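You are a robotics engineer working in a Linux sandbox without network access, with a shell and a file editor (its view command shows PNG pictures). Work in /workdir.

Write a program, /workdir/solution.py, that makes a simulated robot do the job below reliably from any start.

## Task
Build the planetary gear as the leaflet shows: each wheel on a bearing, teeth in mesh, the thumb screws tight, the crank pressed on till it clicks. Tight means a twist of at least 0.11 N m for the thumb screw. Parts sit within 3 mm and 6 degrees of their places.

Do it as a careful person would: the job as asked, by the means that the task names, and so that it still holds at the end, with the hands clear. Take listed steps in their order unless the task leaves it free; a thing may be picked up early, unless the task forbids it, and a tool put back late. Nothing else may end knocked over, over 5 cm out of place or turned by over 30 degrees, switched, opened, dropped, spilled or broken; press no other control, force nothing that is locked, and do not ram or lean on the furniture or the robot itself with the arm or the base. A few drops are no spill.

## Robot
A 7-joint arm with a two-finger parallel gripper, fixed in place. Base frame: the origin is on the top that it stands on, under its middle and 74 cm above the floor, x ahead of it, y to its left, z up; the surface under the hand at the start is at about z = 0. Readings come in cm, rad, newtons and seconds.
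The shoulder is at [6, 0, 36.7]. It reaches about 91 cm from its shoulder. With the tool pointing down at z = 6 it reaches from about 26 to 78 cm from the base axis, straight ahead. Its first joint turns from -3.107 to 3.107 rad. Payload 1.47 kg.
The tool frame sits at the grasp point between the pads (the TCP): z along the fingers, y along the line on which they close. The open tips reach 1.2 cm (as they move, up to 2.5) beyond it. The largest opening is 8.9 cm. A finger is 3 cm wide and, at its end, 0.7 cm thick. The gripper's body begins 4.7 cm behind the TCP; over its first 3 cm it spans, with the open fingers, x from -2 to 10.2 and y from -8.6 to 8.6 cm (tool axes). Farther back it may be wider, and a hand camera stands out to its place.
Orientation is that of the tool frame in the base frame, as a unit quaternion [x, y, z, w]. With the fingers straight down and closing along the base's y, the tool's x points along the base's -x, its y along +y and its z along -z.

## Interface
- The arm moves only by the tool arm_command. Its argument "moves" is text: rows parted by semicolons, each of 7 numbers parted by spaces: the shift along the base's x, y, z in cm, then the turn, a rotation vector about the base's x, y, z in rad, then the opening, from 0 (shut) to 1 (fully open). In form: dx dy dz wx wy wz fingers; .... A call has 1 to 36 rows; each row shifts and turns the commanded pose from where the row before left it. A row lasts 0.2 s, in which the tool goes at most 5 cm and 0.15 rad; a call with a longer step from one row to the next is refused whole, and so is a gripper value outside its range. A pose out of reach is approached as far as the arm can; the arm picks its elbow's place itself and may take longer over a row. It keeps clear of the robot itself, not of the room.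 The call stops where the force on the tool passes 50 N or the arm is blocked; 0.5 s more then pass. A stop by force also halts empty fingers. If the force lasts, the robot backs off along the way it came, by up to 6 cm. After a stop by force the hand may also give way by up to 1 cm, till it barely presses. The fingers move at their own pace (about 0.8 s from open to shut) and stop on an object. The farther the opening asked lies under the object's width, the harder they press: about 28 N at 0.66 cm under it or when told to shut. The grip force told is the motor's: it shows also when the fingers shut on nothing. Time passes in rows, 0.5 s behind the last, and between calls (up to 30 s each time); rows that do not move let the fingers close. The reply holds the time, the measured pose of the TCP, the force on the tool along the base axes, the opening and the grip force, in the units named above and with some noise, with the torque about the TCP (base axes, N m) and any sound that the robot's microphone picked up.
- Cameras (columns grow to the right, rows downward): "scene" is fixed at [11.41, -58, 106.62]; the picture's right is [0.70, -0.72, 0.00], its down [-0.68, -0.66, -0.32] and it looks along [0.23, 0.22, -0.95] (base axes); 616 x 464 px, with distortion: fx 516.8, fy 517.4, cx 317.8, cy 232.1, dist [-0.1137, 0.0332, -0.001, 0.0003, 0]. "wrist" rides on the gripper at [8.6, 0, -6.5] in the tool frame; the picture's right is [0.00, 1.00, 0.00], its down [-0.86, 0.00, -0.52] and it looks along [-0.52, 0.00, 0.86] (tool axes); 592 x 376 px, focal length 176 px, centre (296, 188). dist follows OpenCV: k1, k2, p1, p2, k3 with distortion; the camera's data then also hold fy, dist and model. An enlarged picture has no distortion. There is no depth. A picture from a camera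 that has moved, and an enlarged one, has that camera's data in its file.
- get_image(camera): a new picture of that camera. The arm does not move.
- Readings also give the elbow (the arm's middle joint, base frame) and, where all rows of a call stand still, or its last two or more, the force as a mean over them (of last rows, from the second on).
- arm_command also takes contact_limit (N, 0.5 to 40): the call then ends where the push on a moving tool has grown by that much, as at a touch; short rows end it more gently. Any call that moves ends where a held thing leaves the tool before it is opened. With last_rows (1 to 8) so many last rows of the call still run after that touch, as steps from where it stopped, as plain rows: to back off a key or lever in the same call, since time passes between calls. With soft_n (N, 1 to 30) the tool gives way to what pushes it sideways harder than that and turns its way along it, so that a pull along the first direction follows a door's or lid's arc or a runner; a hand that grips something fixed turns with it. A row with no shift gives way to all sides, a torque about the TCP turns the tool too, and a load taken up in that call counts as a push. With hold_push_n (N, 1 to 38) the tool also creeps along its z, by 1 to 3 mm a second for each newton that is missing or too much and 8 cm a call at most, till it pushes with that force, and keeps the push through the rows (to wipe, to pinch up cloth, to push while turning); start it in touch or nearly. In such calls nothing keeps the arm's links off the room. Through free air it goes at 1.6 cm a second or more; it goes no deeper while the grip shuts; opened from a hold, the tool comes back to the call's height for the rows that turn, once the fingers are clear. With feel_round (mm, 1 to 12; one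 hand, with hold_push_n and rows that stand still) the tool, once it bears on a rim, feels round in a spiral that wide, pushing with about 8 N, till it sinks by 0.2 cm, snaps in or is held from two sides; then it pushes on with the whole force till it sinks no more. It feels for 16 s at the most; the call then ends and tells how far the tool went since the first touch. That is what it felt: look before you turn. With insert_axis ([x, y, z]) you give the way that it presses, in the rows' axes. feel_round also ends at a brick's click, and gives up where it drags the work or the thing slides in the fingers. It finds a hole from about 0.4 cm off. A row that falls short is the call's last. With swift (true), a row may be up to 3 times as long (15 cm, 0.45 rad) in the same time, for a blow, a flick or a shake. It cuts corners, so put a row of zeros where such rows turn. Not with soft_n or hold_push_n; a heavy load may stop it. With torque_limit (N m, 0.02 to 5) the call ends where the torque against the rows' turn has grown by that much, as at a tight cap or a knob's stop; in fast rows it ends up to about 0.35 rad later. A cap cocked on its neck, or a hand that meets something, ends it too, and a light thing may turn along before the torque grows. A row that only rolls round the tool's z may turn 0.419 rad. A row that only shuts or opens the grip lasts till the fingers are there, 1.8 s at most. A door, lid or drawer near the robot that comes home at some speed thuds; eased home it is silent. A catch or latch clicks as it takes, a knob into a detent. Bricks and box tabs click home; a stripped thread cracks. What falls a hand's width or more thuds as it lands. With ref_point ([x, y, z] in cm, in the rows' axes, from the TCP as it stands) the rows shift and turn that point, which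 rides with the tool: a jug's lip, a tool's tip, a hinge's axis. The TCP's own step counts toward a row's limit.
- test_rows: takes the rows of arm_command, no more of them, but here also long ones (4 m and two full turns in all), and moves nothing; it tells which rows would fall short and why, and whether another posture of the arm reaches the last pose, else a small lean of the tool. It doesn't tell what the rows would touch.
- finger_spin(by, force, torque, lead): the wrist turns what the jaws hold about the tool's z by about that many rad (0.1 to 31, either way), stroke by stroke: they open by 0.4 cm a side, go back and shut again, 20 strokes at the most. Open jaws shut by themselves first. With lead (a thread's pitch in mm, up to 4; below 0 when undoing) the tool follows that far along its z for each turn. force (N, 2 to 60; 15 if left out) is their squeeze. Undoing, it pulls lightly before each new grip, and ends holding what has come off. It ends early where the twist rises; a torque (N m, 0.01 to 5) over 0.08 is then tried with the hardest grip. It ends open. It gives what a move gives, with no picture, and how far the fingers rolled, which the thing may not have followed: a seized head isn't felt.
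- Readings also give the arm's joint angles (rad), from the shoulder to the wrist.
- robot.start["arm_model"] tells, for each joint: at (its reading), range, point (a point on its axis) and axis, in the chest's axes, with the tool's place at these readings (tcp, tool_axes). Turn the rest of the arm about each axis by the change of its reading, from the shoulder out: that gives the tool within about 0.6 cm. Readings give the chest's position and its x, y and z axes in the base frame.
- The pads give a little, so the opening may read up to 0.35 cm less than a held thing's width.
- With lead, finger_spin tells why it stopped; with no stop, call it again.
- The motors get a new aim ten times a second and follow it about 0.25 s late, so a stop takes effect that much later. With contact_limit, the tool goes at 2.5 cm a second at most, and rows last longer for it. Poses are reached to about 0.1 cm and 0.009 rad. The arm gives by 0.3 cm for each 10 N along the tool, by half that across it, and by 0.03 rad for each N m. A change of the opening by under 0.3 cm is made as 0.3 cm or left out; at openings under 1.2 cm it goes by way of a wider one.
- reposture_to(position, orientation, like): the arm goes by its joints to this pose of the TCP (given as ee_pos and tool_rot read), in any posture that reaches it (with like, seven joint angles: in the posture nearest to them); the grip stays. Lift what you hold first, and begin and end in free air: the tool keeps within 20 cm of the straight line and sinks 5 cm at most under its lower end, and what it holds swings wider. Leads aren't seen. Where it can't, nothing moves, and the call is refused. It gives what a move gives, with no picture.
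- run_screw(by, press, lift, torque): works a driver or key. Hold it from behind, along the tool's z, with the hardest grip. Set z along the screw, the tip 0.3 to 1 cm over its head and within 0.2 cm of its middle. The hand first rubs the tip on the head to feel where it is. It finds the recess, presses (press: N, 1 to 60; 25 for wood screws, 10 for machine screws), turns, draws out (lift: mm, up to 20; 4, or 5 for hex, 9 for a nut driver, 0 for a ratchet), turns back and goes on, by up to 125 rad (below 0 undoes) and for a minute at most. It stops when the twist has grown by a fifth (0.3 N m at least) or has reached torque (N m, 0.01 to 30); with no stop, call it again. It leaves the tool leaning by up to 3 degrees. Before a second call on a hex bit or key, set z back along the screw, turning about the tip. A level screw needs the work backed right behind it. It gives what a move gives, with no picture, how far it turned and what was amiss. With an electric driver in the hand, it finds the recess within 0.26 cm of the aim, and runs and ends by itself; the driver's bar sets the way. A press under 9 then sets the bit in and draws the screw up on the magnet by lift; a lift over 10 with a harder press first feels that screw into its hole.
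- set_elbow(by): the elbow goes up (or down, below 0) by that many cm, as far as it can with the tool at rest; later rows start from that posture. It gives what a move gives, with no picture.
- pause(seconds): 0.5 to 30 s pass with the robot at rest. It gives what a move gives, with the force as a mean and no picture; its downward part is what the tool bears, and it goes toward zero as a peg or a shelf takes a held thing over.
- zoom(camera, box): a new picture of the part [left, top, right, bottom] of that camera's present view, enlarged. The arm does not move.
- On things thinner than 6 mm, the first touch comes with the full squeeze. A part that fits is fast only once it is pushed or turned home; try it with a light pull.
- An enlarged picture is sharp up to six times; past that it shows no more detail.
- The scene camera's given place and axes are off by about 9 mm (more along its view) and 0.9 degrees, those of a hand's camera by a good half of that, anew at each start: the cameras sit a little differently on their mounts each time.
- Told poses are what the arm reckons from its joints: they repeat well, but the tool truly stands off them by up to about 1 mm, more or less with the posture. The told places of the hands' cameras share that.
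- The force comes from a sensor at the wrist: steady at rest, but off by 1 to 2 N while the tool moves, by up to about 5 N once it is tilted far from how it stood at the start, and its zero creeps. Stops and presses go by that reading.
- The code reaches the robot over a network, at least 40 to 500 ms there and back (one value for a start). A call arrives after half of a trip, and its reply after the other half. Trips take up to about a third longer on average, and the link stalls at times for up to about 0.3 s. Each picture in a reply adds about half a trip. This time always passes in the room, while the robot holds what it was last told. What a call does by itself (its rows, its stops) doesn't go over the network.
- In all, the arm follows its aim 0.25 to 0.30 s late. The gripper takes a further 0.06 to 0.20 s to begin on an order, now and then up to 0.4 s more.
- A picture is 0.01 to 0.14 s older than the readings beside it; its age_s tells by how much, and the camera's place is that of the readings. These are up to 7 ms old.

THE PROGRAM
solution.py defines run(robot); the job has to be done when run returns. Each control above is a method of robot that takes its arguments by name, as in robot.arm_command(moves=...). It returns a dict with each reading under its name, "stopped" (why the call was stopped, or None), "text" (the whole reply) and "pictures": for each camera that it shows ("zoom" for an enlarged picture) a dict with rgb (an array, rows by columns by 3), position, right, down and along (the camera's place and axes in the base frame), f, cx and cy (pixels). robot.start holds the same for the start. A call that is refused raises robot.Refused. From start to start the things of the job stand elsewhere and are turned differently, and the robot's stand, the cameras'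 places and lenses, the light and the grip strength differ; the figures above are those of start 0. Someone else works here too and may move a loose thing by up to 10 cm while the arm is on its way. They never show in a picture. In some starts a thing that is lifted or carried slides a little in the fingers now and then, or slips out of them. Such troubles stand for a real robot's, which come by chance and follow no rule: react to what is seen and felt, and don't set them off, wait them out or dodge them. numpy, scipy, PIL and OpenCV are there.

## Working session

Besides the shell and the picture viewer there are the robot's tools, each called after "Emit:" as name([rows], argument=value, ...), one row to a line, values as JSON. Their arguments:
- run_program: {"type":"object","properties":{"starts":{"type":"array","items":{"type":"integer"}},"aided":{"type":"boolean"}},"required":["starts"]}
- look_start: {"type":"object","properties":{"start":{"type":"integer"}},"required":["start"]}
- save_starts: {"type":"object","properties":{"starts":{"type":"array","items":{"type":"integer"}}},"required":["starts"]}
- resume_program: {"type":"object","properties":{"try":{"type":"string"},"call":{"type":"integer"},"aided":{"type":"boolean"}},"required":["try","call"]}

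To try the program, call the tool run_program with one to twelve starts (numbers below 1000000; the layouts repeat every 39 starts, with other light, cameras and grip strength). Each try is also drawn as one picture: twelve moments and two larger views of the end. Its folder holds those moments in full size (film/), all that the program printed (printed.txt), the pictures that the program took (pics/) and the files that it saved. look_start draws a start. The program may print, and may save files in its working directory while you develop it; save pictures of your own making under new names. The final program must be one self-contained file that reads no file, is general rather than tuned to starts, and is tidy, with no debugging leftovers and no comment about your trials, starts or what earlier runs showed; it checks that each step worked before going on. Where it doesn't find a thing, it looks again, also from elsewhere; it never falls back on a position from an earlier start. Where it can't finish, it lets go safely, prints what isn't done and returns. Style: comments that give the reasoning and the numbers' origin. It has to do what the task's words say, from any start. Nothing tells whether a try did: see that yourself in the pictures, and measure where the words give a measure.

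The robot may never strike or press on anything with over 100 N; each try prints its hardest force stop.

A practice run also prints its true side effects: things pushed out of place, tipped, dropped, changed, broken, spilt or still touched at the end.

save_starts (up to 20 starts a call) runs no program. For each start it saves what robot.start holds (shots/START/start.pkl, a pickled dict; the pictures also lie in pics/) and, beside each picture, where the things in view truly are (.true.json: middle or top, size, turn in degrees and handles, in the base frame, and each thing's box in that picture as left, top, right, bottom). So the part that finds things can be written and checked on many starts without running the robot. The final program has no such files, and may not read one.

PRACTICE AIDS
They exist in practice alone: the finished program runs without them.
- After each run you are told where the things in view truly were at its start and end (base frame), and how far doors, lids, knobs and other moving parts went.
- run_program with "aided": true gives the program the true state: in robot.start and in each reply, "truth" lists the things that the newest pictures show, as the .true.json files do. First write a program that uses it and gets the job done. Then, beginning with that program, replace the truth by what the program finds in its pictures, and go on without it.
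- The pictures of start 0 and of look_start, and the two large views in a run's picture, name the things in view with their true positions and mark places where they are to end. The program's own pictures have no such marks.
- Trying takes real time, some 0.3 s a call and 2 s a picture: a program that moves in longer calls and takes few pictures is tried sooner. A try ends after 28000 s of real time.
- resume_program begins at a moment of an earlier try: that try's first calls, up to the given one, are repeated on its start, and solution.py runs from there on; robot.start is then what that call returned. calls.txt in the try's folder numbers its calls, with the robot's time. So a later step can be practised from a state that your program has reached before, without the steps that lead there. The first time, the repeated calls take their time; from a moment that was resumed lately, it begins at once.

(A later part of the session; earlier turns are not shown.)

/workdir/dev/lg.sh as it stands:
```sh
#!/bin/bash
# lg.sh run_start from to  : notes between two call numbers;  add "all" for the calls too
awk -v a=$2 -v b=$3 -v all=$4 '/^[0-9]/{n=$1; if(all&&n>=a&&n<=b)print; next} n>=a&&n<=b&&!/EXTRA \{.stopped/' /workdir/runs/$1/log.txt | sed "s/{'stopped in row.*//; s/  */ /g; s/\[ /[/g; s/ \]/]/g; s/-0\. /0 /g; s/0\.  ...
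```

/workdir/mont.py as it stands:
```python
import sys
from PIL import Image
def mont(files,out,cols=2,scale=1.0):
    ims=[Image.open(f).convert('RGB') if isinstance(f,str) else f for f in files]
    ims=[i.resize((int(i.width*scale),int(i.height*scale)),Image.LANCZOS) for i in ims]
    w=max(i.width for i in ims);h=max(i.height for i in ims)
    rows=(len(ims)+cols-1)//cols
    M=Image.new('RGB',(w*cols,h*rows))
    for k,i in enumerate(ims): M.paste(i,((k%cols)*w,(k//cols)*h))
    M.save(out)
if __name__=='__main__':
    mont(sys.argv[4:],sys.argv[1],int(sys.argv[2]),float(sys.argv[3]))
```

Emit:
run_program(starts=[43,56,16,51,42,45])

```text
start 43: the program ran to its end; ended at 580 s after 319 calls; force stops 0; side effects: none; picture: runs/016_start43/film.png
truly, at the start (base frame, cm): skate bearing middle [2.7, -27.0, 1.8], turned -45.0 degrees; skate bearing middle [6.6, -30.9, 1.8], turned -45.0 degrees; skate bearing middle [10.5, -34.8, 1.8], turned -45.0 degrees; skate bearing middle [14.3, -38.7, 1.8], turned -45.0 degrees; planet gear middle [10.7, -27.7, 1.5], turned -148.0 degrees; brass spacer middle [56.6, -44.2, 1.9], turned 21.0 degrees; planet gear middle [20.7, -53.7, 1.2], turned -123.0 degrees; brass spacer middle [37.2, -26.3, 1.9], turned 176.0 degrees; planet gear middle [18.3, -32.7, 1.5], turned -5.0 degrees; brass spacer middle [24.9, -57.9, 0.6], turned -45.0 degrees; sun gear middle [14.2, -47.5, 3.8], turned 138.0 degrees; ring gear middle [21.8, -19.2, 1.6], turned -45.0 degrees; carrier bridge middle [52.1, -50.0, 1.2], turned 122.0 degrees; thumb screw middle [29.3, -58.8, 1.7], turned 28.0 degrees; thumb screw middle [37.1, -53.7, 1.7], turned 122.0 degrees; thumb screw middle [29.9, -51.3, 1.7], turned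 41.0 degrees
truly, at the end (base frame, cm): skate bearing middle [2.7, -27.0, 1.8], turned -45.0 degrees; skate bearing middle [6.6, -30.9, 1.8], turned -45.0 degrees; skate bearing middle [10.5, -34.8, 1.8], turned -45.0 degrees; skate bearing middle [14.4, -38.7, 1.8], turned -45.0 degrees; planet gear middle [10.7, -27.7, 1.5], turned -148.0 degrees; brass spacer middle [56.6, -44.2, 1.9], turned 21.0 degrees; planet gear middle [20.7, -53.8, 1.2], turned -123.0 degrees; brass spacer middle [37.2, -26.3, 1.9], turned 176.0 degrees; planet gear middle [18.3, -32.7, 1.5], turned -5.0 degrees; brass spacer middle [24.9, -57.9, 0.6], turned -45.0 degrees; sun gear middle [14.2, -47.5, 3.8], turned 138.0 degrees; ring gear middle [21.8, -19.2, 1.6], turned -45.0 degrees; carrier bridge middle [52.1, -50.0, 1.2], turned 122.0 degrees; thumb screw middle [30.1, -57.9, 2.1], turned 20.0 degrees; thumb screw middle [37.7, -44.4, 1.5], turned 51.0 degrees; thumb screw middle [47.9, -39.1, 1.7], turned 151.0 degrees
start 43
screw: the socket of the rack is not to be seen
screw: the fingers closed to 0.0 cm on the screw
screw: the fingers closed to 0.0 cm on the screw
screw: the fingers closed to 0.0 cm on the screw
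screw: the fingers closed to 0.0 cm on the screw
screw: the fingers closed to 0.0 cm on the screw
screw: the screw has shifted in the fingers past measuring
screw: the way was cut short: stopped in row 5: the held thing left the tool; the commanded pose is now the measured one
END Trouble('the screw could not be fitted')

start 56: the program ran to its end; ended at 603 s after 305 calls; force stops 0; side effects: none; picture: runs/016_start56/film.png
truly, at the start (base frame, cm): skate bearing middle [2.7, -27.0, 1.8], turned -45.0 degrees; skate bearing middle [6.6, -30.9, 1.8], turned -45.0 degrees; skate bearing middle [10.5, -34.8, 1.8], turned -45.0 degrees; skate bearing middle [14.3, -38.7, 1.8], turned -45.0 degrees; planet gear middle [18.0, -31.1, 1.5], turned 26.0 degrees; brass spacer middle [16.1, -49.3, 0.6], turned -46.0 degrees; planet gear middle [39.1, -22.4, 1.2], turned 113.0 degrees; brass spacer middle [42.7, -42.6, 1.9], turned 105.0 degrees; planet gear middle [47.1, -31.1, 1.4], turned 150.0 degrees; brass spacer middle [51.3, -58.4, 1.9], turned 102.0 degrees; sun gear middle [18.1, -42.7, 4.1], turned -161.0 degrees; ring gear middle [21.8, -19.2, 1.6], turned -45.0 degrees; carrier bridge middle [53.3, -38.1, 1.2], turned 144.0 degrees; thumb screw middle [46.6, -52.5, 1.7], turned 146.0 degrees; thumb screw middle [33.4, -50.9, 1.7], turned 107.0 degrees; thumb screw middle [54.3, -53.3, 1.7], turned 40.0 degrees
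truly, at the end (base frame, cm): skate bearing middle [2.7, -27.0, 1.8], turned -45.0 degrees; skate bearing middle [6.6, -30.9, 1.8], turned -45.0 degrees; skate bearing middle [10.5, -34.8, 1.8], turned -45.0 degrees; skate bearing middle [14.4, -38.7, 1.8], turned -45.0 degrees; planet gear middle [18.0, -31.1, 1.5], turned 26.0 degrees; brass spacer middle [16.1, -49.3, 0.6], turned -46.0 degrees; planet gear middle [39.2, -22.4, 1.2], turned 114.0 degrees; brass spacer middle [42.7, -42.6, 1.9], turned 105.0 degrees; planet gear middle [47.1, -31.1, 1.3], turned 150.0 degrees; brass spacer middle [51.3, -58.4, 1.9], turned 102.0 degrees; sun gear middle [18.1, -42.7, 4.1], turned -161.0 degrees; ring gear middle [21.8, -19.2, 1.6], turned -45.0 degrees; carrier bridge middle [53.4, -38.1, 1.2], turned 143.0 degrees; thumb screw middle [47.5, -47.9, 2.1], turned -147.0 degrees; thumb screw middle [25.0, -45.0, 2.1], turned -145.0 degrees; thumb screw middle [34.7, -32.5, 6.8], turned -96.0 degrees
start 56
screw: the screw has shifted in the fingers past measuring
screw: the screw has shifted in the fingers past measuring
13 screw 564 0; END Timeout()

start 16: the program ran to its end; ended at 604 s after 356 calls; force stops 0; side effects: none; picture: runs/016_start16/film.png
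truly, at the start (base frame, cm): skate bearing middle [21.0, -12.2, 1.8], turned 0.0 degrees; skate bearing middle [26.5, -12.2, 1.8], turned 0.0 degrees; skate bearing middle [32.0, -12.2, 1.8], turned 0.0 degrees; skate bearing middle [37.5, -12.2, 1.8], turned 0.0 degrees; planet gear middle [21.7, -5.2, 1.5], turned 0.0 degrees; brass spacer middle [67.5, -12.6, 1.9], turned -47.0 degrees; planet gear middle [38.3, -18.3, 1.2], turned 145.0 degrees; brass spacer middle [55.0, -15.7, 1.9], turned 93.0 degrees; planet gear middle [64.4, -18.6, 1.2], turned 103.0 degrees; brass spacer middle [47.8, -18.6, 1.1], turned 98.0 degrees; sun gear middle [49.9, 15.3, 4.1], turned -109.0 degrees; ring gear middle [29.0, 6.8, 1.6], turned 0.0 degrees; carrier bridge middle [62.5, 14.0, 1.2], turned -20.0 degrees; thumb screw middle [64.6, 3.9, 1.7], turned 121.0 degrees; thumb screw middle [49.7, -7.5, 1.7], turned 157.0 degrees; thumb screw middle [71.5, -6.8, 1.7], turned 34.0 degrees
truly, at the end (base frame, cm): skate bearing middle [21.0, -12.2, 1.8], turned 0.0 degrees; skate bearing middle [26.5, -12.2, 1.8], turned 0.0 degrees; skate bearing middle [32.0, -12.2, 1.8], turned 0.0 degrees; skate bearing middle [37.5, -12.2, 1.8], turned 0.0 degrees; brass spacer middle [67.5, -12.6, 1.9], turned -47.0 degrees; planet gear middle [38.3, -18.4, 1.2], turned 145.0 degrees; brass spacer middle [55.0, -15.7, 1.9], turned 93.0 degrees; planet gear middle [64.4, -18.6, 1.2], turned 103.0 degrees; brass spacer middle [47.8, -18.6, 1.1], turned 98.0 degrees; sun gear middle [49.9, 15.3, 4.1], turned -109.0 degrees; ring gear middle [29.0, 6.8, 1.6], turned 0.0 degrees; carrier bridge middle [62.5, 14.0, 1.2], turned -20.0 degrees; thumb screw middle [63.5, 2.8, 2.1], turned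 -179.0 degrees; thumb screw middle [51.6, -9.0, 1.7], turned -62.0 degrees; thumb screw middle [52.2, 4.6, 4.0], turned 174.0 degrees; hand crank middle [62.9, -6.0, 1.9], turned -27.0 degrees
start 16
screw: the screw has shifted in the fingers past measuring
screw: the screw has shifted in the fingers past measuring
13 screw 432 0; screw: the screw has shifted in the fingers past measuring
END Timeout()

start 51: the program ran to its end; ended at 8 s after 3 calls; force stops 0; side effects: none; picture: runs/016_start51/film.png
truly, at the start (base frame, cm): skate bearing middle [27.2, 21.0, 1.8], turned 90.0 degrees; skate bearing middle [27.2, 26.5, 1.8], turned 90.0 degrees; skate bearing middle [27.2, 32.0, 1.8], turned 90.0 degrees; skate bearing middle [27.2, 37.5, 1.8], turned 90.0 degrees; planet gear middle [33.1, 16.0, 0.7], turned -103.0 degrees; brass spacer middle [22.6, 68.1, 1.9], turned -116.0 degrees; planet gear middle [25.3, 60.5, 1.7], turned 144.0 degrees; brass spacer middle [32.0, 46.7, 1.9], turned -32.0 degrees; planet gear middle [25.3, 44.6, 1.5], turned -149.0 degrees; brass spacer middle [26.6, 78.3, 1.9], turned -178.0 degrees; sun gear middle [31.0, 71.7, 4.1], turned 78.0 degrees; ring gear middle [8.2, 29.0, 1.6], turned 90.0 degrees; carrier bridge middle [10.6, 71.7, 1.2], turned -29.0 degrees; thumb screw middle [18.2, 35.7, 1.7], turned 44.0 degrees; thumb screw middle [22.7, 53.6, 1.7], turned -1.0 degrees; thumb screw middle [1.7, 53.8, 1.7], turned 113.0 degrees
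truly, at the end (base frame, cm): skate bearing middle [27.2, 21.0, 1.8], turned 90.0 degrees; skate bearing middle [27.2, 26.5, 1.8], turned 90.0 degrees; skate bearing middle [27.2, 32.0, 1.8], turned 90.0 degrees; skate bearing middle [27.2, 37.5, 1.8], turned 90.0 degrees; planet gear middle [33.1, 16.0, 0.7], turned -103.0 degrees; brass spacer middle [22.6, 68.1, 1.9], turned -116.0 degrees; planet gear middle [25.3, 60.5, 1.7], turned 144.0 degrees; brass spacer middle [32.0, 46.7, 1.9], turned -32.0 degrees; planet gear middle [25.3, 44.6, 1.5], turned -149.0 degrees; brass spacer middle [26.6, 78.3, 1.9], turned -178.0 degrees; sun gear middle [31.0, 71.7, 4.1], turned 78.0 degrees; ring gear middle [8.2, 29.0, 1.6], turned 90.0 degrees; carrier bridge middle [10.6, 71.7, 1.2], turned -29.0 degrees; thumb screw middle [18.2, 35.7, 1.7], turned 44.0 degrees; thumb screw middle [22.7, 53.6, 1.7], turned -1.0 degrees; thumb screw middle [1.7, 53.8, 1.7], turned 113.0 degrees
start 51
END Trouble('a pose is out of reach')

start 42: the program ran to its end; ended at 339 s after 235 calls; force stops 0; side effects: none; picture: runs/016_start42/film.png
truly, at the start (base frame, cm): skate bearing middle [21.0, -22.2, 1.8], turned 0.0 degrees; skate bearing middle [26.5, -22.2, 1.8], turned 0.0 degrees; skate bearing middle [32.0, -22.2, 1.8], turned 0.0 degrees; skate bearing middle [37.5, -22.2, 1.8], turned 0.0 degrees; planet gear middle [21.7, -15.2, 1.5], turned 0.0 degrees; brass spacer middle [67.0, -22.9, 1.9], turned -33.0 degrees; planet gear middle [33.2, -28.7, 1.2], turned -101.0 degrees; brass spacer middle [75.2, -10.3, 1.9], turned 32.0 degrees; planet gear middle [47.1, 4.5, 1.5], turned -169.0 degrees; brass spacer middle [74.4, -28.0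, 1.1], turned 102.0 degrees; sun gear middle [49.0, -21.3, 4.1], turned -23.0 degrees; ring gear middle [29.0, -3.2, 1.6], turned 0.0 degrees; carrier bridge middle [67.0, -2.8, 1.2], turned 0.0 degrees; thumb screw middle [69.2, -11.1, 1.7], turned 46.0 degrees; thumb screw middle [70.6, 4.3, 1.7], turned 177.0 degrees; thumb screw middle [59.3, 0.9, 1.7], turned -98.0 degrees
truly, at the end (base frame, cm): skate bearing middle [21.0, -22.2, 1.8], turned 0.0 degrees; skate bearing middle [26.5, -22.2, 1.8], turned 0.0 degrees; skate bearing middle [32.0, -22.2, 1.8], turned 0.0 degrees; planet gear middle [21.7, -15.2, 1.5], turned 0.0 degrees; brass spacer middle [63.5, 2.8, 1.9], turned -91.0 degrees; planet gear middle [33.2, -28.7, 1.2], turned -101.0 degrees; brass spacer middle [75.2, -10.3, 1.9], turned 32.0 degrees; planet gear middle [47.1, 4.5, 1.5], turned -169.0 degrees; brass spacer middle [74.4, -28.0, 1.1], turned 102.0 degrees; sun gear middle [48.6, -7.2, 6.3], turned 76.0 degrees; ring gear middle [29.0, -3.2, 1.6], turned 0.0 degrees; carrier bridge middle [67.0, -2.8, 1.2], turned 0.0 degrees; thumb screw middle [69.2, -11.1, 1.7], turned 46.0 degrees; thumb screw middle [70.6, 4.3, 1.7], turned 177.0 degrees; thumb screw middle [59.3, 0.9, 1.7], turned -98.0 degrees; hand crank middle [51.0, -7.1, 10.4], turned 1.0 degrees
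start 42
0 bearing 147 0; 7 sun 195 0; 16 crank 337 0;

start 45: the program ran to its end; ended at 536 s after 266 calls; force stops 0; side effects: none; picture: runs/016_start45/film.png
truly, at the start (base frame, cm): skate bearing middle [21.0, -17.2, 1.8], turned 0.0 degrees; skate bearing middle [26.5, -17.2, 1.8], turned 0.0 degrees; skate bearing middle [32.0, -17.2, 1.8], turned 0.0 degrees; skate bearing middle [37.5, -17.2, 1.8], turned 0.0 degrees; planet gear middle [31.4, -9.3, 1.5], turned -120.0 degrees; brass spacer middle [66.2, -11.3, 1.9], turned -174.0 degrees; planet gear middle [42.4, -15.7, 1.5], turned -104.0 degrees; brass spacer middle [36.7, -21.3, 1.9], turned 158.0 degrees; planet gear middle [59.7, -23.0, 1.3], turned -115.0 degrees; brass spacer middle [64.0, 12.7, 0.6], turned 180.0 degrees; sun gear middle [78.1, -15.4, 4.1], turned -66.0 degrees; ring gear middle [29.0, 1.8, 1.6], turned 0.0 degrees; carrier bridge middle [67.0, 2.2, 1.2], turned 0.0 degrees; thumb screw middle [59.9, 7.6, 1.7], turned -126.0 degrees; thumb screw middle [67.6, -18.9, 1.7], turned -178.0 degrees; thumb screw middle [73.8, 8.2, 1.7], turned -153.0 degrees
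truly, at the end (base frame, cm): skate bearing middle [21.0, -17.2, 1.8], turned 0.0 degrees; skate bearing middle [26.5, -17.2, 1.8], turned 0.0 degrees; skate bearing middle [32.0, -17.2, 1.8], turned 0.0 degrees; skate bearing middle [48.5, -2.2, 3.4], turned 59.0 degrees; planet gear middle [31.4, -9.3, 1.5], turned -120.0 degrees; brass spacer middle [66.2, -11.3, 1.9], turned -174.0 degrees; planet gear middle [42.4, -15.7, 1.5], turned -104.0 degrees; brass spacer middle [36.7, -21.3, 1.9], turned 158.0 degrees; planet gear middle [59.7, -23.0, 1.3], turned -115.0 degrees; brass spacer middle [64.0, 12.7, 0.6], turned 180.0 degrees; sun gear middle [78.1, -15.4, 4.1], turned -66.0 degrees; ring gear middle [29.0, 1.8, 1.6], turned 0.0 degrees; carrier bridge middle [67.0, 2.2, 1.2], turned 0.0 degrees; thumb screw middle [59.9, 7.6, 1.7], turned -126.0 degrees; thumb screw middle [37.3, -12.1, 1.7], turned -151.0 degrees; thumb screw middle [73.8, 8.2, 1.7], turned -153.0 degrees
start 45
0 bearing 156 0; sun: the fingers cannot get at the sun
sun: the fingers cannot get at the sun
sun: the fingers cannot get at the sun
sun: the fingers cannot get at the sun
sun: the fingers cannot get at the sun
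sun: the fingers cannot get at the sun
sun: the fingers cannot get at the sun
sun: the fingers cannot get at the sun
END Trouble('the sun could not be fitted')
```

```bash
cd /workdir; grep -n "tap\|SPIN\|TROUBLE\|tip at\|NOHOLE\|racked\|socket\|picked" runs/016_start56/log.txt | cut -c1-420
```

```text
66:# picked screw 1.84 [ 0.01 -0.   -0.01  0.    0.   -0.  ]
78:# socket 67 0.99 [-0.07 -0.05  0.01]
85:# tap [0. 0.] [ 0.01 -0.   -0.53]
87:# racked [ 15.   -13.08   1.03]
106:# picked screw 1.84 [-0.01  0.    0.04  0.   -0.   -0.  ]
124:# TROUBLE the screw has shifted in the fingers past measuring
154:# picked screw 1.84 [-0.07  0.    0.05  0.01  0.    0.  ]
167:# socket 124 0.99 [-0.02 -0.02 -0.04]
173:# tap [0. 0.] [ 0.01 -0.03 -0.1 ]
175:# tap [-0.1  0. ] [-0.17 -0.08  0.  ]
177:# tap [0.1 0. ] [ 0.12  0.08 -0.58]
179:# racked [ 15.01 -12.84   1.11]
210:# picked screw 1.84 [ 0.02  0.    0.01 -0.01  0.   -0.01]
228:# TROUBLE the screw has shifted in the fingers past measuring
266:# picked screw 1.84 [ 0.02  0.    0.   -0.    0.    0.  ]
290:# socket 198 0.99 [-0.02 -0.   -0.03]
298:# tap [0. 0.] [ 0.05 -0.04 -0.05]
300:# tap [-0.1  0. ] [-0.15 -0.11 -0.53]
302:# racked [ 14.99 -13.19   1.16]
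314:# picked screw 1.84 [ 0.    0.   -0.06  0.01  0.   -0.01]
338:# tap [0. 0.] [-0.05  0.14 -0.11]
340:# tap [-0.1  0. ] [-0.14  0.21 -0.09]
342:# tap [0.1 0. ] [-0.15  0.24 -0.09]
344:# tap [-0.05  0.09] [-0.15  0.24 -0.09]
346:# tap [-0.05 -0.09] [-0.15  0.24 -0.09]
348:# tap [0.05 0.09] [-0.16  0.26 -0.12]
350:# tap [ 0.05 -0.09] [-0.16  0.26 -0.12]
352:# tap [-0.2  0. ] [-0.17  0.3  -0.12]
354:# tap [0.2 0. ] [-0.17  0.3  -0.12]
356:# tap [-0.15  0.09] [-0.17  0.3  -0.12]
358:# tap [-0.15 -0.09] [-0.17  0.3  -0.12]
360:# tap [0.15 0.09] [-0.19  0.35 -0.1 ]
362:# tap [ 0.15 -0.09] [-0.19  0.35 -0.1 ]
364:# tap [0.   0.17] [-0.19  0.35 -0.1 ]
366:# tap [ 0.   -0.17] [-0.19  0.35 -0.1 ]
368:# tap [-0.25  0.09] [-0.21  0.41 -0.11]
370:# tap [-0.25 -0.09] [-0.21  0.4  -0.11]
372:# tap [0.25 0.09] [-0.21  0.4  -0.11]
374:# tap [ 0.25 -0.09] [-0.21  0.4  -0.11]
376:# tap [-0.1   0.17] [-0.23  0.45 -0.11]
378:# tap [-0.1  -0.17] [-0.23  0.45 -0.11]
380:# tap [0.1  0.17] [-0.23  0.45 -0.11]
382:# tap [ 0.1  -0.17] [-0.23  0.49 -0.11]
384:# tap [-0.3  0. ] [-0.23  0.48 -0.11]
386:# tap [0.3 0. ] [-0.23  0.48 -0.11]
388:# tap [-0.2   0.17] [-0.24  0.51 -0.11]
390:# tap [-0.2  -0.17] [-0.24  0.51 -0.11]
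392:# tap [0.2  0.17] [-0.27  0.54 -0.1 ]
394:# tap [ 0.2  -0.17] [-0.27  0.54 -0.1 ]
396:# tap [-0.35  0.09] [-0.27  0.54 -0.1 ]
398:# tap [-0.35 -0.09] [-0.27  0.54 -0.1 ]
400:# tap [0.35 0.09] [-0.29  0.58 -0.1 ]
402:# tap [ 0.35 -0.09] [-0.29  0.58 -0.1 ]
404:# tap [-0.4  0. ] [-0.29  0.58 -0.1 ]
406:# tap [0.4 0. ] [-0.29  0.58 -0.1 ]
408:# tap [-0.3   0.17] [-0.31  0.63 -0.1 ]
409:# NOHOLE the screw's tip did not find the hole
414:# tip at [0.01 0.06 6.77]
418:# SPIN 0 7 0.03 't: 393.7\nee_pos: [34.64, -33.63, 10.27]\ntool_rot: [-0.63, 0.776, 0.025, -0.012]\ncontact_force: [0.2, -0.5, 0.1]\nmean force: [0.25, 0.04, -1.17]\nwrist_torque: [0' ... '\nfingers rolled: 0.995\nstrokes: 1' None
422:# SPIN 1 20 -0.01 't: 413.4\nee_pos: [34.92, -32.65, 10.23]\ntool_rot: [0.392, 0.919, 0.005, -0.027]\ncontact_force: [0.3, -0.2, -0.1]\nmean force: [0.21, -0.49, -0.11]\nwrist_torque: ' ... '\nfingers rolled: 5.306\nstrokes: 3' None
426:# SPIN 2 49 -0.17 't: 462.3\nee_pos: [34.91, -32.69, 10.07]\ntool_rot: [0.412, 0.911, 0.01, -0.023]\ncontact_force: [0.4, -0.3, 0.0]\nmean force: [0.45, -0.34, 0.01]\nwrist_torque: [0.' ... '\nfingers rolled: 12.601\nstrokes: 5' None
430:# SPIN 3 60 -0.29 't: 522.7\nee_pos: [34.83, -32.64, 9.95]\ntool_rot: [0.567, 0.823, 0.008, -0.025]\ncontact_force: [0.4, -0.1, -0.1]\nmean force: [0.31, -0.12, -0.11]\nwrist_torque: [' ... '\nfingers rolled: 16.057\nstrokes: 6' None
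434:# SPIN 4 24 -0.32 't: 546.3\nee_pos: [34.83, -32.64, 9.92]\ntool_rot: [-0.185, 0.982, 0.024, -0.012]\ncontact_force: [0.4, -0.5, -0.2]\nmean force: [0.32, -0.42, -0.34]\nwrist_torque: ' ... '\nfingers rolled: 2.321\nstrokes: 3\nstopped: the twist at the wrist rose to the torque asked for' the twist at the wrist rose to the torque asked for
438:# SPIN 5 12 -0.33 't: 557.9\nee_pos: [34.84, -32.63, 9.91]\ntool_rot: [-0.173, 0.985, 0.023, -0.012]\ncontact_force: [0.5, -0.2, -0.3]\nmean force: [0.52, -0.09, -0.29]\nwrist_torque: ' ... '\nfingers rolled: 0.017\nstrokes: 2\nstopped: the twist at the wrist rose to the torque asked for' the twist at the wrist rose to the torque asked for
```

```bash
cd /workdir; grep -n "tap\|SPIN\|TROUBLE\|tip at\|NOHOLE\|racked\|socket\|picked" runs/016_start16/log.txt | cut -c1-420 | awk '!/# tap/ || NR%4==0'
```

```text
71:# picked screw 1.82 [ 0.01  0.    0.03 -0.   -0.   -0.  ]
111:# picked screw 1.82 [-0.01  0.    0.04 -0.    0.01  0.  ]
123:# socket 91 0.97 [-0.06 -0.06  0.01]
130:# tap [0. 0.] [-0.04  0.03 -0.03]
138:# tap [-0.05 -0.09] [ 0.15 -0.09 -0.04]
146:# tap [0.2 0. ] [ 0.11  0.17 -0.49]
148:# racked [ 15.05 -12.86   1.1 ]
171:# picked screw 1.82 [ 0.01  0.   -0.01 -0.01 -0.    0.  ]
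189:# TROUBLE the screw has shifted in the fingers past measuring
213:# picked screw 1.82 [-0.02 -0.   -0.01 -0.   -0.01 -0.  ]
234:# TROUBLE the screw has shifted in the fingers past measuring
279:# picked screw 1.79 [-0.01 -0.    0.07 -0.   -0.    0.01]
307:# picked screw 1.82 [-0.06  0.    0.03  0.   -0.   -0.  ]
319:# socket 214 0.96 [-0.03  0.01 -0.03]
331:# racked [ 15.04 -12.87   1.16]
351:# picked screw 1.82 [ 0.05 -0.   -0.04 -0.   -0.   -0.  ]
380:# tip at [0.34 0.04 5.53]
384:# SPIN 0 7 0.02 't: 414.0\nee_pos: [48.29, 6.28, 9.47]\ntool_rot: [0.932, -0.356, 0.063, -0.042]\ncontact_force: [-0.1, -0.1, -0.3]\nmean force: [0.58, -0.05, -0.21]\nwrist_torque: [' ... '\nfingers rolled: 0.995\nstrokes: 1' None
388:# SPIN 1 3 0.01 't: 416.8\nee_pos: [48.28, 6.27, 9.46]\ntool_rot: [0.932, -0.356, 0.063, -0.042]\ncontact_force: [-0.1, -0.2, 0.0]\nmean force: [-0.01, -0.09, -0.29]\nwrist_torque: [' ... '\nfingers rolled: 0.0\nstrokes: 0\nstopped: the jaws are shut, and hold nothing' the jaws are shut, and hold nothing
392:# SPIN 2 2 0.01 't: 419.3\nee_pos: [48.28, 6.27, 9.46]\ntool_rot: [0.932, -0.356, 0.063, -0.042]\ncontact_force: [-0.2, -0.1, -0.2]\nmean force: [0.0, -0.07, -0.27]\nwrist_torque: [0' ... '\nfingers rolled: 0.0\nstrokes: 0\nstopped: the jaws are shut, and hold nothing' the jaws are shut, and hold nothing
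396:# SPIN 3 3 0.01 't: 421.9\nee_pos: [48.28, 6.27, 9.46]\ntool_rot: [0.932, -0.356, 0.063, -0.042]\ncontact_force: [-0.1, 0.0, -0.2]\nmean force: [-0.01, -0.06, -0.25]\nwrist_torque: [' ... '\nfingers rolled: 0.0\nstrokes: 0\nstopped: the jaws are shut, and hold nothing' the jaws are shut, and hold nothing
427:# picked screw 1.79 [0.02 0.   0.01 0.   0.   0.  ]
441:# socket 289 0.97 [-0.08 -0.09  0.03]
449:# tap [-0.1  0. ] [-0.09 -0.26 -0.  ]
453:# racked [ 14.98 -12.91   1.17]
470:# picked screw 1.82 [-0.05  0.    0.1  -0.    0.   -0.  ]
488:# TROUBLE the screw has shifted in the fingers past measuring
523:# picked screw 1.82 [ 0.06 -0.    0.04  0.    0.01  0.  ]
```

```bash
cd /workdir; W=260 dev/lg.sh 016_start56 200 290 all | grep -v "^# tap" | awk 'NR<32 || NR>62'; ls runs/016_start56 | tr '\n' ' '
```

```text
200 1 t314.8 [32.61 -56.97 5.25] F[-0.4 -0.7 -0.5] T[0.1 -0.04 0.04] o1.84 g27.5 q[-1.3 1.3 -0.0 0.8 0.6 1.5 0.8] 
201 1 t316.4 [32.77 -57.02 5.28] F[-0.4 -0.8 0.0] T[0.08 -0.01 0.04] o1.84 g27.8 q[-1.3 1.3 -0.0 0.8 0.6 1.5 0.8] 
202 1 t317.2 [32.66 -56.94 5.35] F[-0.7 -0.7 0.0] T[0.07 -0.04 0.01] o1.84 g27.5 q[-1.3 1.3 -0.0 0.8 0.6 1.5 0.8] 
203 6 {lim2.5} t319.1 [32.76 -57.06 5.0] F[-0.3 -0.4 0.9] T[0.08 0.01 0.04] o1.84 g27.8 q[-1.3 1.3 -0.0 0.8 0.6 1.5 0.8] stopped in row 6: touch 
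204 7 {lim2.5} t321.3 [32.56 -57.13 4.52] F[-1.1 -2.2 0.2] T[0.01 -0.01 -0.01] o1.84 g28.2 q[-1.3 1.3 -0.0 0.8 0.6 1.5 0.8] 
205 3 {lim2.5} t322.5 [32.58 -57.14 4.29] F[-0.6 -2.5 -1.3] T[0.05 -0.02 0.0] o1.84 g28.0 q[-1.3 1.4 -0.0 0.8 0.6 1.5 0.8] stopped in row 3: touch 
# racked [14.99 -13.19 1.16]
206 1 t324.0 [32.61 -57.11 4.43] F[-0.4 -0.7 -0.1] T[0.1 -0.03 0.04] o2.52 g0.1 q[-1.3 1.4 -0.0 0.8 0.6 1.5 0.8] 
207 3 t325.2 [32.63 -57.06 7.89] F[-0.4 -0.7 -0.4] T[0.12 -0.06 0.03] o2.52 g0.0 q[-1.3 1.3 -0.0 0.8 0.6 1.5 0.8] 
# plan screw direct ('cost', 0.0, 'open', 3.1, 'z.up', -1.0, 'cam', 0.0)
208 1 t326.6 [32.63 -57.07 7.89] F[-0.4 -0.7 -0.2] T[0.11 -0.05 0.03] o3.12 g0.1 q[-1.3 1.3 -0.0 0.8 0.6 1.5 0.8] 
209 7 t328.7 [34.02 -55.82 12.0] F[-0.5 -0.5 0.1] T[0.07 -0.02 0.02] o3.12 g0.1 q[-0.9 0.8 -0.3 1.5 0.3 0.9 1.1] 
210 9 {lim8} t331.1 [34.18 -55.61 8.49] F[0.0 0.0 0.0] T[0.01 0.02 0.01] o3.12 g0.0 q[-0.9 0.9 -0.3 1.5 0.3 0.8 1.1] 
211 zoom
# fit 211 screw 0.47 [0.26 0.64 0 0 0 0.]
212 1 t332.1 [34.12 -55.81 6.56] F[0.1 -0.4 0.6] T[0.06 0.02 0.01] o3.12 g0.0 q[-0.9 0.9 -0.3 1.5 0.3 0.8 1.1] 
213 4 {lim4} t333.5 [34.15 -55.77 5.23] F[-0.2 -0.5 0.4] T[0.08 -0.01 0.01] o3.12 g0.1 q[-0.9 0.9 -0.3 1.5 0.3 0.8 1.1] 
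214 1 t334.8 [34.15 -55.72 5.21] F[-0.1 -0.2 0.3] T[0.03 0.02 0.01] o1.84 g27.5 q[-0.9 0.9 -0.3 1.5 0.3 0.8 1.1] 
# picked screw 1.84 [0 0 -0.06 0.01 0 -0.01]
215 3 t336.0 [34.11 -55.67 6.98] F[0.0 -0.4 -0.5] T[0.08 0.01 0.01] o1.84 g27.6 q[-0.9 0.9 -0.3 1.5 0.3 0.8 1.1] 
# goal 0.01
216 20 t340.7 [35.27 -33.37 15.34] F[-0.2 0.0 -0.4] T[0.01 0.0 0.01] o1.84 g28.0 q[-0.8 0.2 -0.1 2.3 0.0 0.6 -0.1] 
217 zoom
# fit 217 screw 0.51 [0.23 -0.02 0.41 0 0.03 -0.01]
# fit 217 screw 0.16 [-0.03 0 -0.21 0 0 -0.]
# fit 217 screw 0.53 [0.37 -0.04 0.14 0 0.16 -0.01]
# fit 217 screw 0.18 [-0.08 0.05 -0.26 0 -0.15 -0.]
# fit 217 screw 0.18 [0.05 0.04 -0.46 0 -0.05 0.]
# fit 217 screw 0.53 [0.37 -0.01 0.16 0 0.15 -0.]
# fit 217 screw 0.17 [0.01 -0.01 -0.38 0 -0.17 0.]
# fit 217 screw 0.19 [0.11 0.04 -0.57 0 -0.06 -0.]
242 8 {lim2.5} t368.9 [35.07 -32.98 10.0] F[0.3 0.2 -0.3] T[0.04 0.13 0.01] o1.84 g28.1 q[-0.8 0.4 -0.0 2.3 0.0 0.5 -0.1] stopped in row 2: touch 
243 8 {lim2.5} t369.9 [35.07 -32.94 10.0] F[-0.1 1.3 0.1] T[0.04 0.13 -0.01] o1.84 g27.8 q[-0.8 0.4 -0.0 2.3 0.0 0.5 -0.1] stopped in row 2: touch 
244 9 {lim2.5} t371.0 [35.07 -32.95 10.0] F[0.0 1.3 -0.3] T[0.06 0.1 0.0] o1.84 g27.2 q[-0.8 0.4 -0.0 2.3 0.0 0.5 -0.1] stopped in row 2: touch 
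245 7 {lim2.5} t372.1 [35.07 -32.95 10.0] F[0.3 1.2 -0.5] T[0.09 0.14 0.0] o1.84 g27.8 q[-0.8 0.4 -0.0 2.3 0.0 0.5 -0.1] stopped in row 3: touch 
246 9 {lim2.5} t373.1 [35.06 -32.92 10.0] F[0.0 1.2 -0.4] T[0.07 0.14 0.01] o1.84 g27.8 q[-0.8 0.4 -0.0 2.3 0.0 0.5 -0.1] stopped in row 2: touch 
247 9 {lim2.5} t374.1 [35.06 -32.92 10.0] F[0.3 0.4 -0.2] T[0.08 0.13 0.01] o1.84 g27.8 q[-0.8 0.4 -0.0 2.3 0.0 0.5 -0.1] stopped in row 2: touch 
248 8 {lim2.5} t375.1 [35.03 -32.89 10.01] F[-0.1 1.1 0.0] T[0.08 0.14 0.01] o1.84 g27.4 q[-0.8 0.4 -0.0 2.3 0.0 0.5 -0.1] stopped in row 2: touch 
249 8 {lim2.5} t376.2 [35.03 -32.89 10.01] F[-0.1 0.5 -0.6] T[0.11 0.14 0.0] o1.84 g28.1 q[-0.8 0.4 -0.0 2.3 0.0 0.5 -0.1] stopped in row 2: touch 
250 10 {lim2.5} t377.4 [35.03 -32.89 10.01] F[-0.4 0.4 -0.4] T[0.08 0.12 0.0] o1.84 g28.0 q[-0.8 0.4 -0.0 2.3 0.0 0.5 -0.1] stopped in row 2: touch 
251 10 {lim2.5} t378.5 [35.03 -32.89 10.01] F[-0.4 0.3 -0.5] T[0.1 0.16 0.0] o1.84 g28.0 q[-0.8 0.4 -0.0 2.3 0.0 0.5 -0.1] stopped in row 3: touch 
252 8 {lim2.5} t379.5 [35.01 -32.85 10.01] F[-0.6 1.1 -0.3] T[0.06 0.11 0.0] o1.84 g27.8 q[-0.8 0.4 -0.0 2.3 0.0 0.5 -0.1] stopped in row 2: touch 
253 7 {lim2.5} t380.5 [35.01 -32.85 10.01] F[0.2 0.5 -0.3] T[0.04 0.17 0.0] o1.84 g28.0 q[-0.8 0.4 -0.0 2.3 0.0 0.5 -0.1] stopped in row 2: touch 
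254 10 {lim2.5} t381.5 [35.01 -32.85 10.01] F[0.3 0.3 -0.2] T[0.02 0.15 -0.01] o1.84 g27.5 q[-0.8 0.4 -0.0 2.3 0.0 0.5 -0.1] stopped in row 2: touch 
255 7 {lim2.5} t382.5 [35.01 -32.85 10.01] F[0.3 0.2 -0.1] T[0.02 0.13 -0.01] o1.84 g27.9 q[-0.8 0.4 -0.0 2.3 0.0 0.5 -0.1] stopped in row 2: touch 
256 10 {lim2.5} t383.5 [34.99 -32.8 10.01] F[0.0 1.2 0.3] T[0.07 0.16 -0.01] o1.84 g28.2 q[-0.8 0.4 -0.0 2.3 0.0 0.5 -0.1] stopped in row 2: touch 
# NOHOLE the screw's tip did not find the hole
257 1 t384.3 [34.96 -32.82 10.06] F[-0.6 -1.4 -8.4] T[0.1 0.0 0.01] o1.84 g27.5 q[-0.8 0.4 -0.0 2.3 0.0 0.5 -0.1] 
258 1 t385.1 [35.4 -33.47 10.47] F[1.1 -0.1 -9.1] T[0.16 -0.16 0.02] o1.84 g27.6 q[-0.8 0.4 -0.0 2.3 0.0 0.5 -0.1] 
259 1 t385.9 [35.3 -33.38 10.43] F[1.5 1.1 -7.9] T[0.24 -0.17 0.0] o1.84 g27.6 q[-0.8 0.4 -0.0 2.3 0.0 0.5 -0.1] 
260 4 {lim3} t387.1 [35.36 -33.38 10.24] F[2.3 1.8 -6.0] T[0.14 0.01 -0.03] o1.84 g28.3 q[-0.8 0.4 -0.0 2.3 -0.0 0.5 -0.1] stopped in row 3: touch 
# tip at [0.01 0.06 6.77]
261 zoom
262 finger_ 1 {'by': 1.0 'torque': 0.15 'lead': 0.8} t393.7 [34.64 -33.63 10.27] F[0.2 -0.5 0.1] T[0.08 0.04 0.0] o2.84 g0.0 q[-0.5 0.4 -0.3 2.3 0.2 0.5 0.8] fingers rolled: 0.995 | strokes: 1 {'fingers rolled': 0.995 'strokes': 1}
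# EXTRA {'fingers rolled': 0.995, 'strokes': 1}
# SPIN 0 7 0.03 't: 393.7\nee_pos: [34.64, -33.63, 10.27]\ntool_rot: [-0.63, 0.776, 0.025, -0.012]\ncontact_force: [0.2, -0.5, 0.1]\nmean force: [0.25, 0.04, -1.17]\nwrist_torque: [0' ... '\nfingers rolled: 0.995\nstrokes: 1' None
263 zoom
264 finger_ 1 {'by': 5.3 'torque': 0.15 'lead': 0.8} t413.4 [34.92 -32.65 10.23] F[0.3 -0.2 -0.1] T[0.05 0.06 0.0] o2.84 g0.0 q[0.0 0.5 -0.8 2.3 0.6 0.6 2.7] fingers rolled: 5.306 | strokes: 3 {'fingers rolled': 5.306 'strokes': 3}
# EXTRA {'fingers rolled': 5.306, 'strokes': 3}
# SPIN 1 20 -0.01 't: 413.4\nee_pos: [34.92, -32.65, 10.23]\ntool_rot: [0.392, 0.919, 0.005, -0.027]\ncontact_force: [0.3, -0.2, -0.1]\nmean force: [0.21, -0.49, -0.11]\nwrist_torque: ' ... '\nfingers rolled: 5.306\nstrokes: 3' None
265 zoom
266 finger_ 1 {'by': 12.6 'torque': 0.15 'lead': 0.8} t462.3 [34.91 -32.69 10.07] F[0.4 -0.3 0.0] T[0.06 0.08 0.0] o2.84 g0.0 q[0.1 0.6 -0.9 2.3 0.7 0.7 2.6] fingers rolled: 12.601 | strokes: 5 {'fingers rolled': 12.601 'strokes': 5}
# EXTRA {'fingers rolled': 12.601, 'strokes': 5}
# SPIN 2 49 -0.17 't: 462.3\nee_pos: [34.91, -32.69, 10.07]\ntool_rot: [0.412, 0.911, 0.01, -0.023]\ncontact_force: [0.4, -0.3, 0.0]\nmean force: [0.45, -0.34, 0.01]\nwrist_torque: [0.' ... '\nfingers rolled: 12.601\nstrokes: 5' None
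267 zoom
268 finger_ 1 {'by': 31 'torque': 0.15 'lead': 0.8} t522.7 [34.83 -32.64 9.95] F[0.4 -0.1 -0.1] T[0.02 0.08 0.01] o2.84 g0.1 q[0.1 0.6 -1.0 2.3 0.8 0.7 2.9] fingers rolled: 16.057 | strokes: 6 {'fingers rolled': 16.057 'strokes': 6}
# EXTRA {'fingers rolled': 16.057, 'strokes': 6}
# SPIN 3 60 -0.29 't: 522.7\nee_pos: [34.83, -32.64, 9.95]\ntool_rot: [0.567, 0.823, 0.008, -0.025]\ncontact_force: [0.4, -0.1, -0.1]\nmean force: [0.31, -0.12, -0.11]\nwrist_torque: [' ... '\nfingers rolled: 16.057\nstrokes: 6' None
269 zoom
270 finger_ 1 {'by': 31 'torque': 0.15 'lead': 0.8} t546.3 [34.83 -32.64 9.92] F[0.4 -0.5 -0.2] T[0.08 0.07 0.01] o2.84 g0.1 q[-0.1 0.5 -0.7 2.3 0.6 0.6 1.5] fingers rolled: 2.321 | strokes: 3 | stopped: the twist at the wrist rose to the torque asked for {'fi
# EXTRA {'fingers rolled': 2.321, 'strokes': 3}
# SPIN 4 24 -0.32 't: 546.3\nee_pos: [34.83, -32.64, 9.92]\ntool_rot: [-0.185, 0.982, 0.024, -0.012]\ncontact_force: [0.4, -0.5, -0.2]\nmean force: [0.32, -0.42, -0.34]\nwrist_torque: ' ... '\nfingers rolled: 2.321\nstrokes: 3\nstopped: the twist at the wrist 
271 zoom
272 finger_ 1 {'by': 31 'torque': 0.15 'lead': 0.8} t557.9 [34.84 -32.63 9.91] F[0.5 -0.2 -0.3] T[0.04 0.09 0.01] o2.84 g0.0 q[-0.1 0.5 -0.7 2.3 0.6 0.6 1.5] fingers rolled: 0.017 | strokes: 2 | stopped: the twist at the wrist rose to the torque asked for {'fi
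# EXTRA {'fingers rolled': 0.017, 'strokes': 2}
# SPIN 5 12 -0.33 't: 557.9\nee_pos: [34.84, -32.63, 9.91]\ntool_rot: [-0.173, 0.985, 0.023, -0.012]\ncontact_force: [0.5, -0.2, -0.3]\nmean force: [0.52, -0.09, -0.29]\nwrist_torque: ' ... '\nfingers rolled: 0.017\nstrokes: 2\nstopped: the twist at the wrist 
273 zoom
274 1 t559.6 [34.84 -32.63 9.9] F[0.3 -0.1 -0.1] T[0.06 0.08 0.02] o1.88 g28.4 q[-0.1 0.5 -0.7 2.3 0.6 0.6 1.5] 
275 2 t560.6 [34.84 -32.63 9.9] F[0.7 -0.1 -0.5] T[0.06 0.13 0.02] o1.88 g28.5 q[-0.1 0.5 -0.7 2.3 0.6 0.6 1.5] 
276 4 t562.1 [34.84 -32.63 9.9] F[-0.3 -0.3 -0.5] T[0.03 0.02 0.2] o1.88 g27.9 q[-0.1 0.5 -0.7 2.3 0.6 0.6 1.6] 
277 1 t563.3 [34.84 -32.63 9.9] F[0.1 -0.1 -0.5] T[0.03 0.03 0.01] o2.84 g0.1 q[-0.1 0.5 -0.7 2.3 0.6 0.6 1.6] 
278 3 t564.5 [34.81 -32.61 13.92] F[0.3 -0.1 -0.5] T[0.02 0.07 0.01] o2.84 g0.1 q[-0.0 0.4 -0.8 2.3 0.4 0.7 1.7] 
279 zoom
# locate 279 [-0.21 -0.07 -0.05] 0.0 0.19
280 zoom
# CHECKPOINT 14 call 280
281 1 t567.2 [34.83 -32.63 13.88] F[0.3 0.0 -0.6] T[0.01 0.06 0.01] o8.84 g0.0 q[-0.0 0.4 -0.8 2.3 0.4 0.7 1.7] 
282 9 t569.6 [30.44 -48.15 10.39] F[0.6 -0.1 -0.1] T[0.01 0.1 0.01] o8.84 g0.0 q[-0.5 0.7 -0.6 1.9 0.6 0.7 1.3] 
283 zoom
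284 6 t571.6 [24.36 -50.58 10.19] F[0.5 -0.3 -0.5] T[0.04 0.08 0.0] o8.84 g0.1 q[-0.6 0.7 -0.7 1.9 0.6 0.7 1.2] 
285 zoom
# examine 285 screw 0.21 merit 1.38 [0.76 -17.02 0.99] tilt 64.17
286 20 t578.3 [8.87 -33.9 21.57] F[0.8 0.0 -0.6] T[0.02 0.13 0.01] o8.84 g0.0 q[-0.9 -0.3 -0.6 2.6 -0.3 0.8 -0.4] 
287 zoom
288 5 t580.6 [20.97 -45.15 21.56] F[0.6 -0.2 -0.4] T[0.03 0.11 0.01] o8.84 g0.0 q[-0.7 0.2 -0.5 2.2 0.1 0.8 -0.5] 
289 zoom
290 6 t582.9 [32.37 -56.27 21.52] F[0.5 0.1 -0.7] T[0.0 0.07 0.01] o8.84 g0.1 q[-0.8 0.7 -0.4 1.5 0.3 1.0 -0.4] 
after13.pkl after13.png calls.txt cp_13.pkl cp_14.pkl ex102.jpg ex102.pkl ex106.jpg ex106.pkl ex137.jpg ex137.pkl ex171.jpg ex171.pkl ex183.jpg ex183.pkl ex285.jpg ex285.pkl ex295.jpg ex295.pkl ex52.jpg ex52.pkl ex80.jpg ex80.pkl film film.png fit111.jpg fit111.pkl fit120.jpg fit120.pkl fit125.jpg fit125.pkl fit153.jpg fit153.pkl fit159.jpg fit159.pkl fit187.jpg fit187.pkl fit194.jpg fit194.pkl fit199.jpg fit199.pkl fit211.jpg fit211.pkl fit217.jpg fit217.pkl fit56.jpg fit56.pkl fit63.jpg fit63.pkl fit68.jpg fit68.pkl fit84.jpg fit84.pkl fit90.jpg fit90.pkl loc218.jpg loc218.pkl loc279.jpg loc279.pkl log.txt pics printed.txt sc218_0.pkl sc218_0.png sc218_1.pkl sc218_1.png sc218_2.pkl sc218_2.png sc218_3.pkl sc218_3.png sc218_4.pkl sc218_4.png sc218_5.pkl sc218_5.png sc218_6.pkl sc218_6.png soc124.pkl soc124_0.jpg soc124_1.jpg soc198.pkl soc198_0.jpg soc198_1.jpg soc67.pkl soc67_0.jpg soc67_1.jpg solution.py 
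```

```bash
cd /workdir; W=230 dev/lg.sh 016_start56 217 226 all | grep -v "^# fit"; R=runs/016_start56; python3 mont.py v/a.png 3 0.5 $R/fit211.jpg $R/fit217.jpg $R/loc218.jpg $R/fit90.jpg $R/fit159.jpg $R/fit84.jpg; python3 mont.py v/b.png 4 0.75 $R/sc218_?.png $R/after13.png
```

```text
217 zoom
218 zoom
# locate 218 [-0.01 0.02 -0.02] 0.0 0.92
219 2 t344.5 [35.36 -33.49 10.36] F[0.3 -0.6 -0.4] T[0.09 0.06 0.01] o1.84 g27.5 q[-0.8 0.4 -0.1 2.3 0.0 0.5 -0.1] 
220 1 t345.3 [35.32 -33.45 10.41] F[1.1 -0.6 -0.3] T[0.03 0.05 0.01] o1.84 g28.2 q[-0.8 0.4 -0.1 2.3 0.0 0.5 -0.1] 
221 6 {lim2.5} t347.2 [35.25 -33.29 10.0] F[3.2 -0.8 -5.6] T[0.03 -0.11 0.01] o1.84 g28.1 q[-0.8 0.4 -0.0 2.3 -0.0 0.5 -0.1] stopped in row 6: touch 
# tap [0 0.] [-0.05 0.14 -0.11]
222 7 {lim2.5} t348.3 [35.16 -33.22 10.02] F[0.3 1.1 -1.0] T[0.11 0.05 0.0] o1.84 g27.4 q[-0.8 0.4 -0.0 2.3 -0.0 0.5 -0.1] stopped in row 3: touch 
# tap [-0.1 0.] [-0.14 0.21 -0.09]
223 7 {lim2.5} t349.3 [35.15 -33.19 10.02] F[-0.1 1.2 -0.5] T[0.09 0.06 0.01] o1.84 g27.9 q[-0.8 0.4 -0.0 2.3 -0.0 0.5 -0.1] stopped in row 2: touch 
# tap [0.1 0.] [-0.15 0.24 -0.09]
224 8 {lim2.5} t350.4 [35.15 -33.19 10.02] F[-0.4 0.4 -0.6] T[0.12 0.07 0.0] o1.84 g28.4 q[-0.8 0.4 -0.0 2.3 -0.0 0.5 -0.1] stopped in row 2: touch 
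# tap [-0.05 0.09] [-0.15 0.24 -0.09]
225 8 {lim2.5} t351.5 [35.15 -33.19 10.02] F[-0.5 0.5 -0.5] T[0.1 0.09 0.0] o1.84 g27.5 q[-0.8 0.4 -0.0 2.3 -0.0 0.5 -0.1] stopped in row 3: touch 
# tap [-0.05 -0.09] [-0.15 0.24 -0.09]
226 7 {lim2.5} t352.5 [35.14 -33.17 9.99] F[-0.3 1.0 -0.4] T[0.07 0.1 0.01] o1.84 g27.4 q[-0.8 0.4 -0.0 2.3 -0.0 0.5 -0.1] stopped in row 2: touch 
# tap [0.05 0.09] [-0.16 0.26 -0.12]
```

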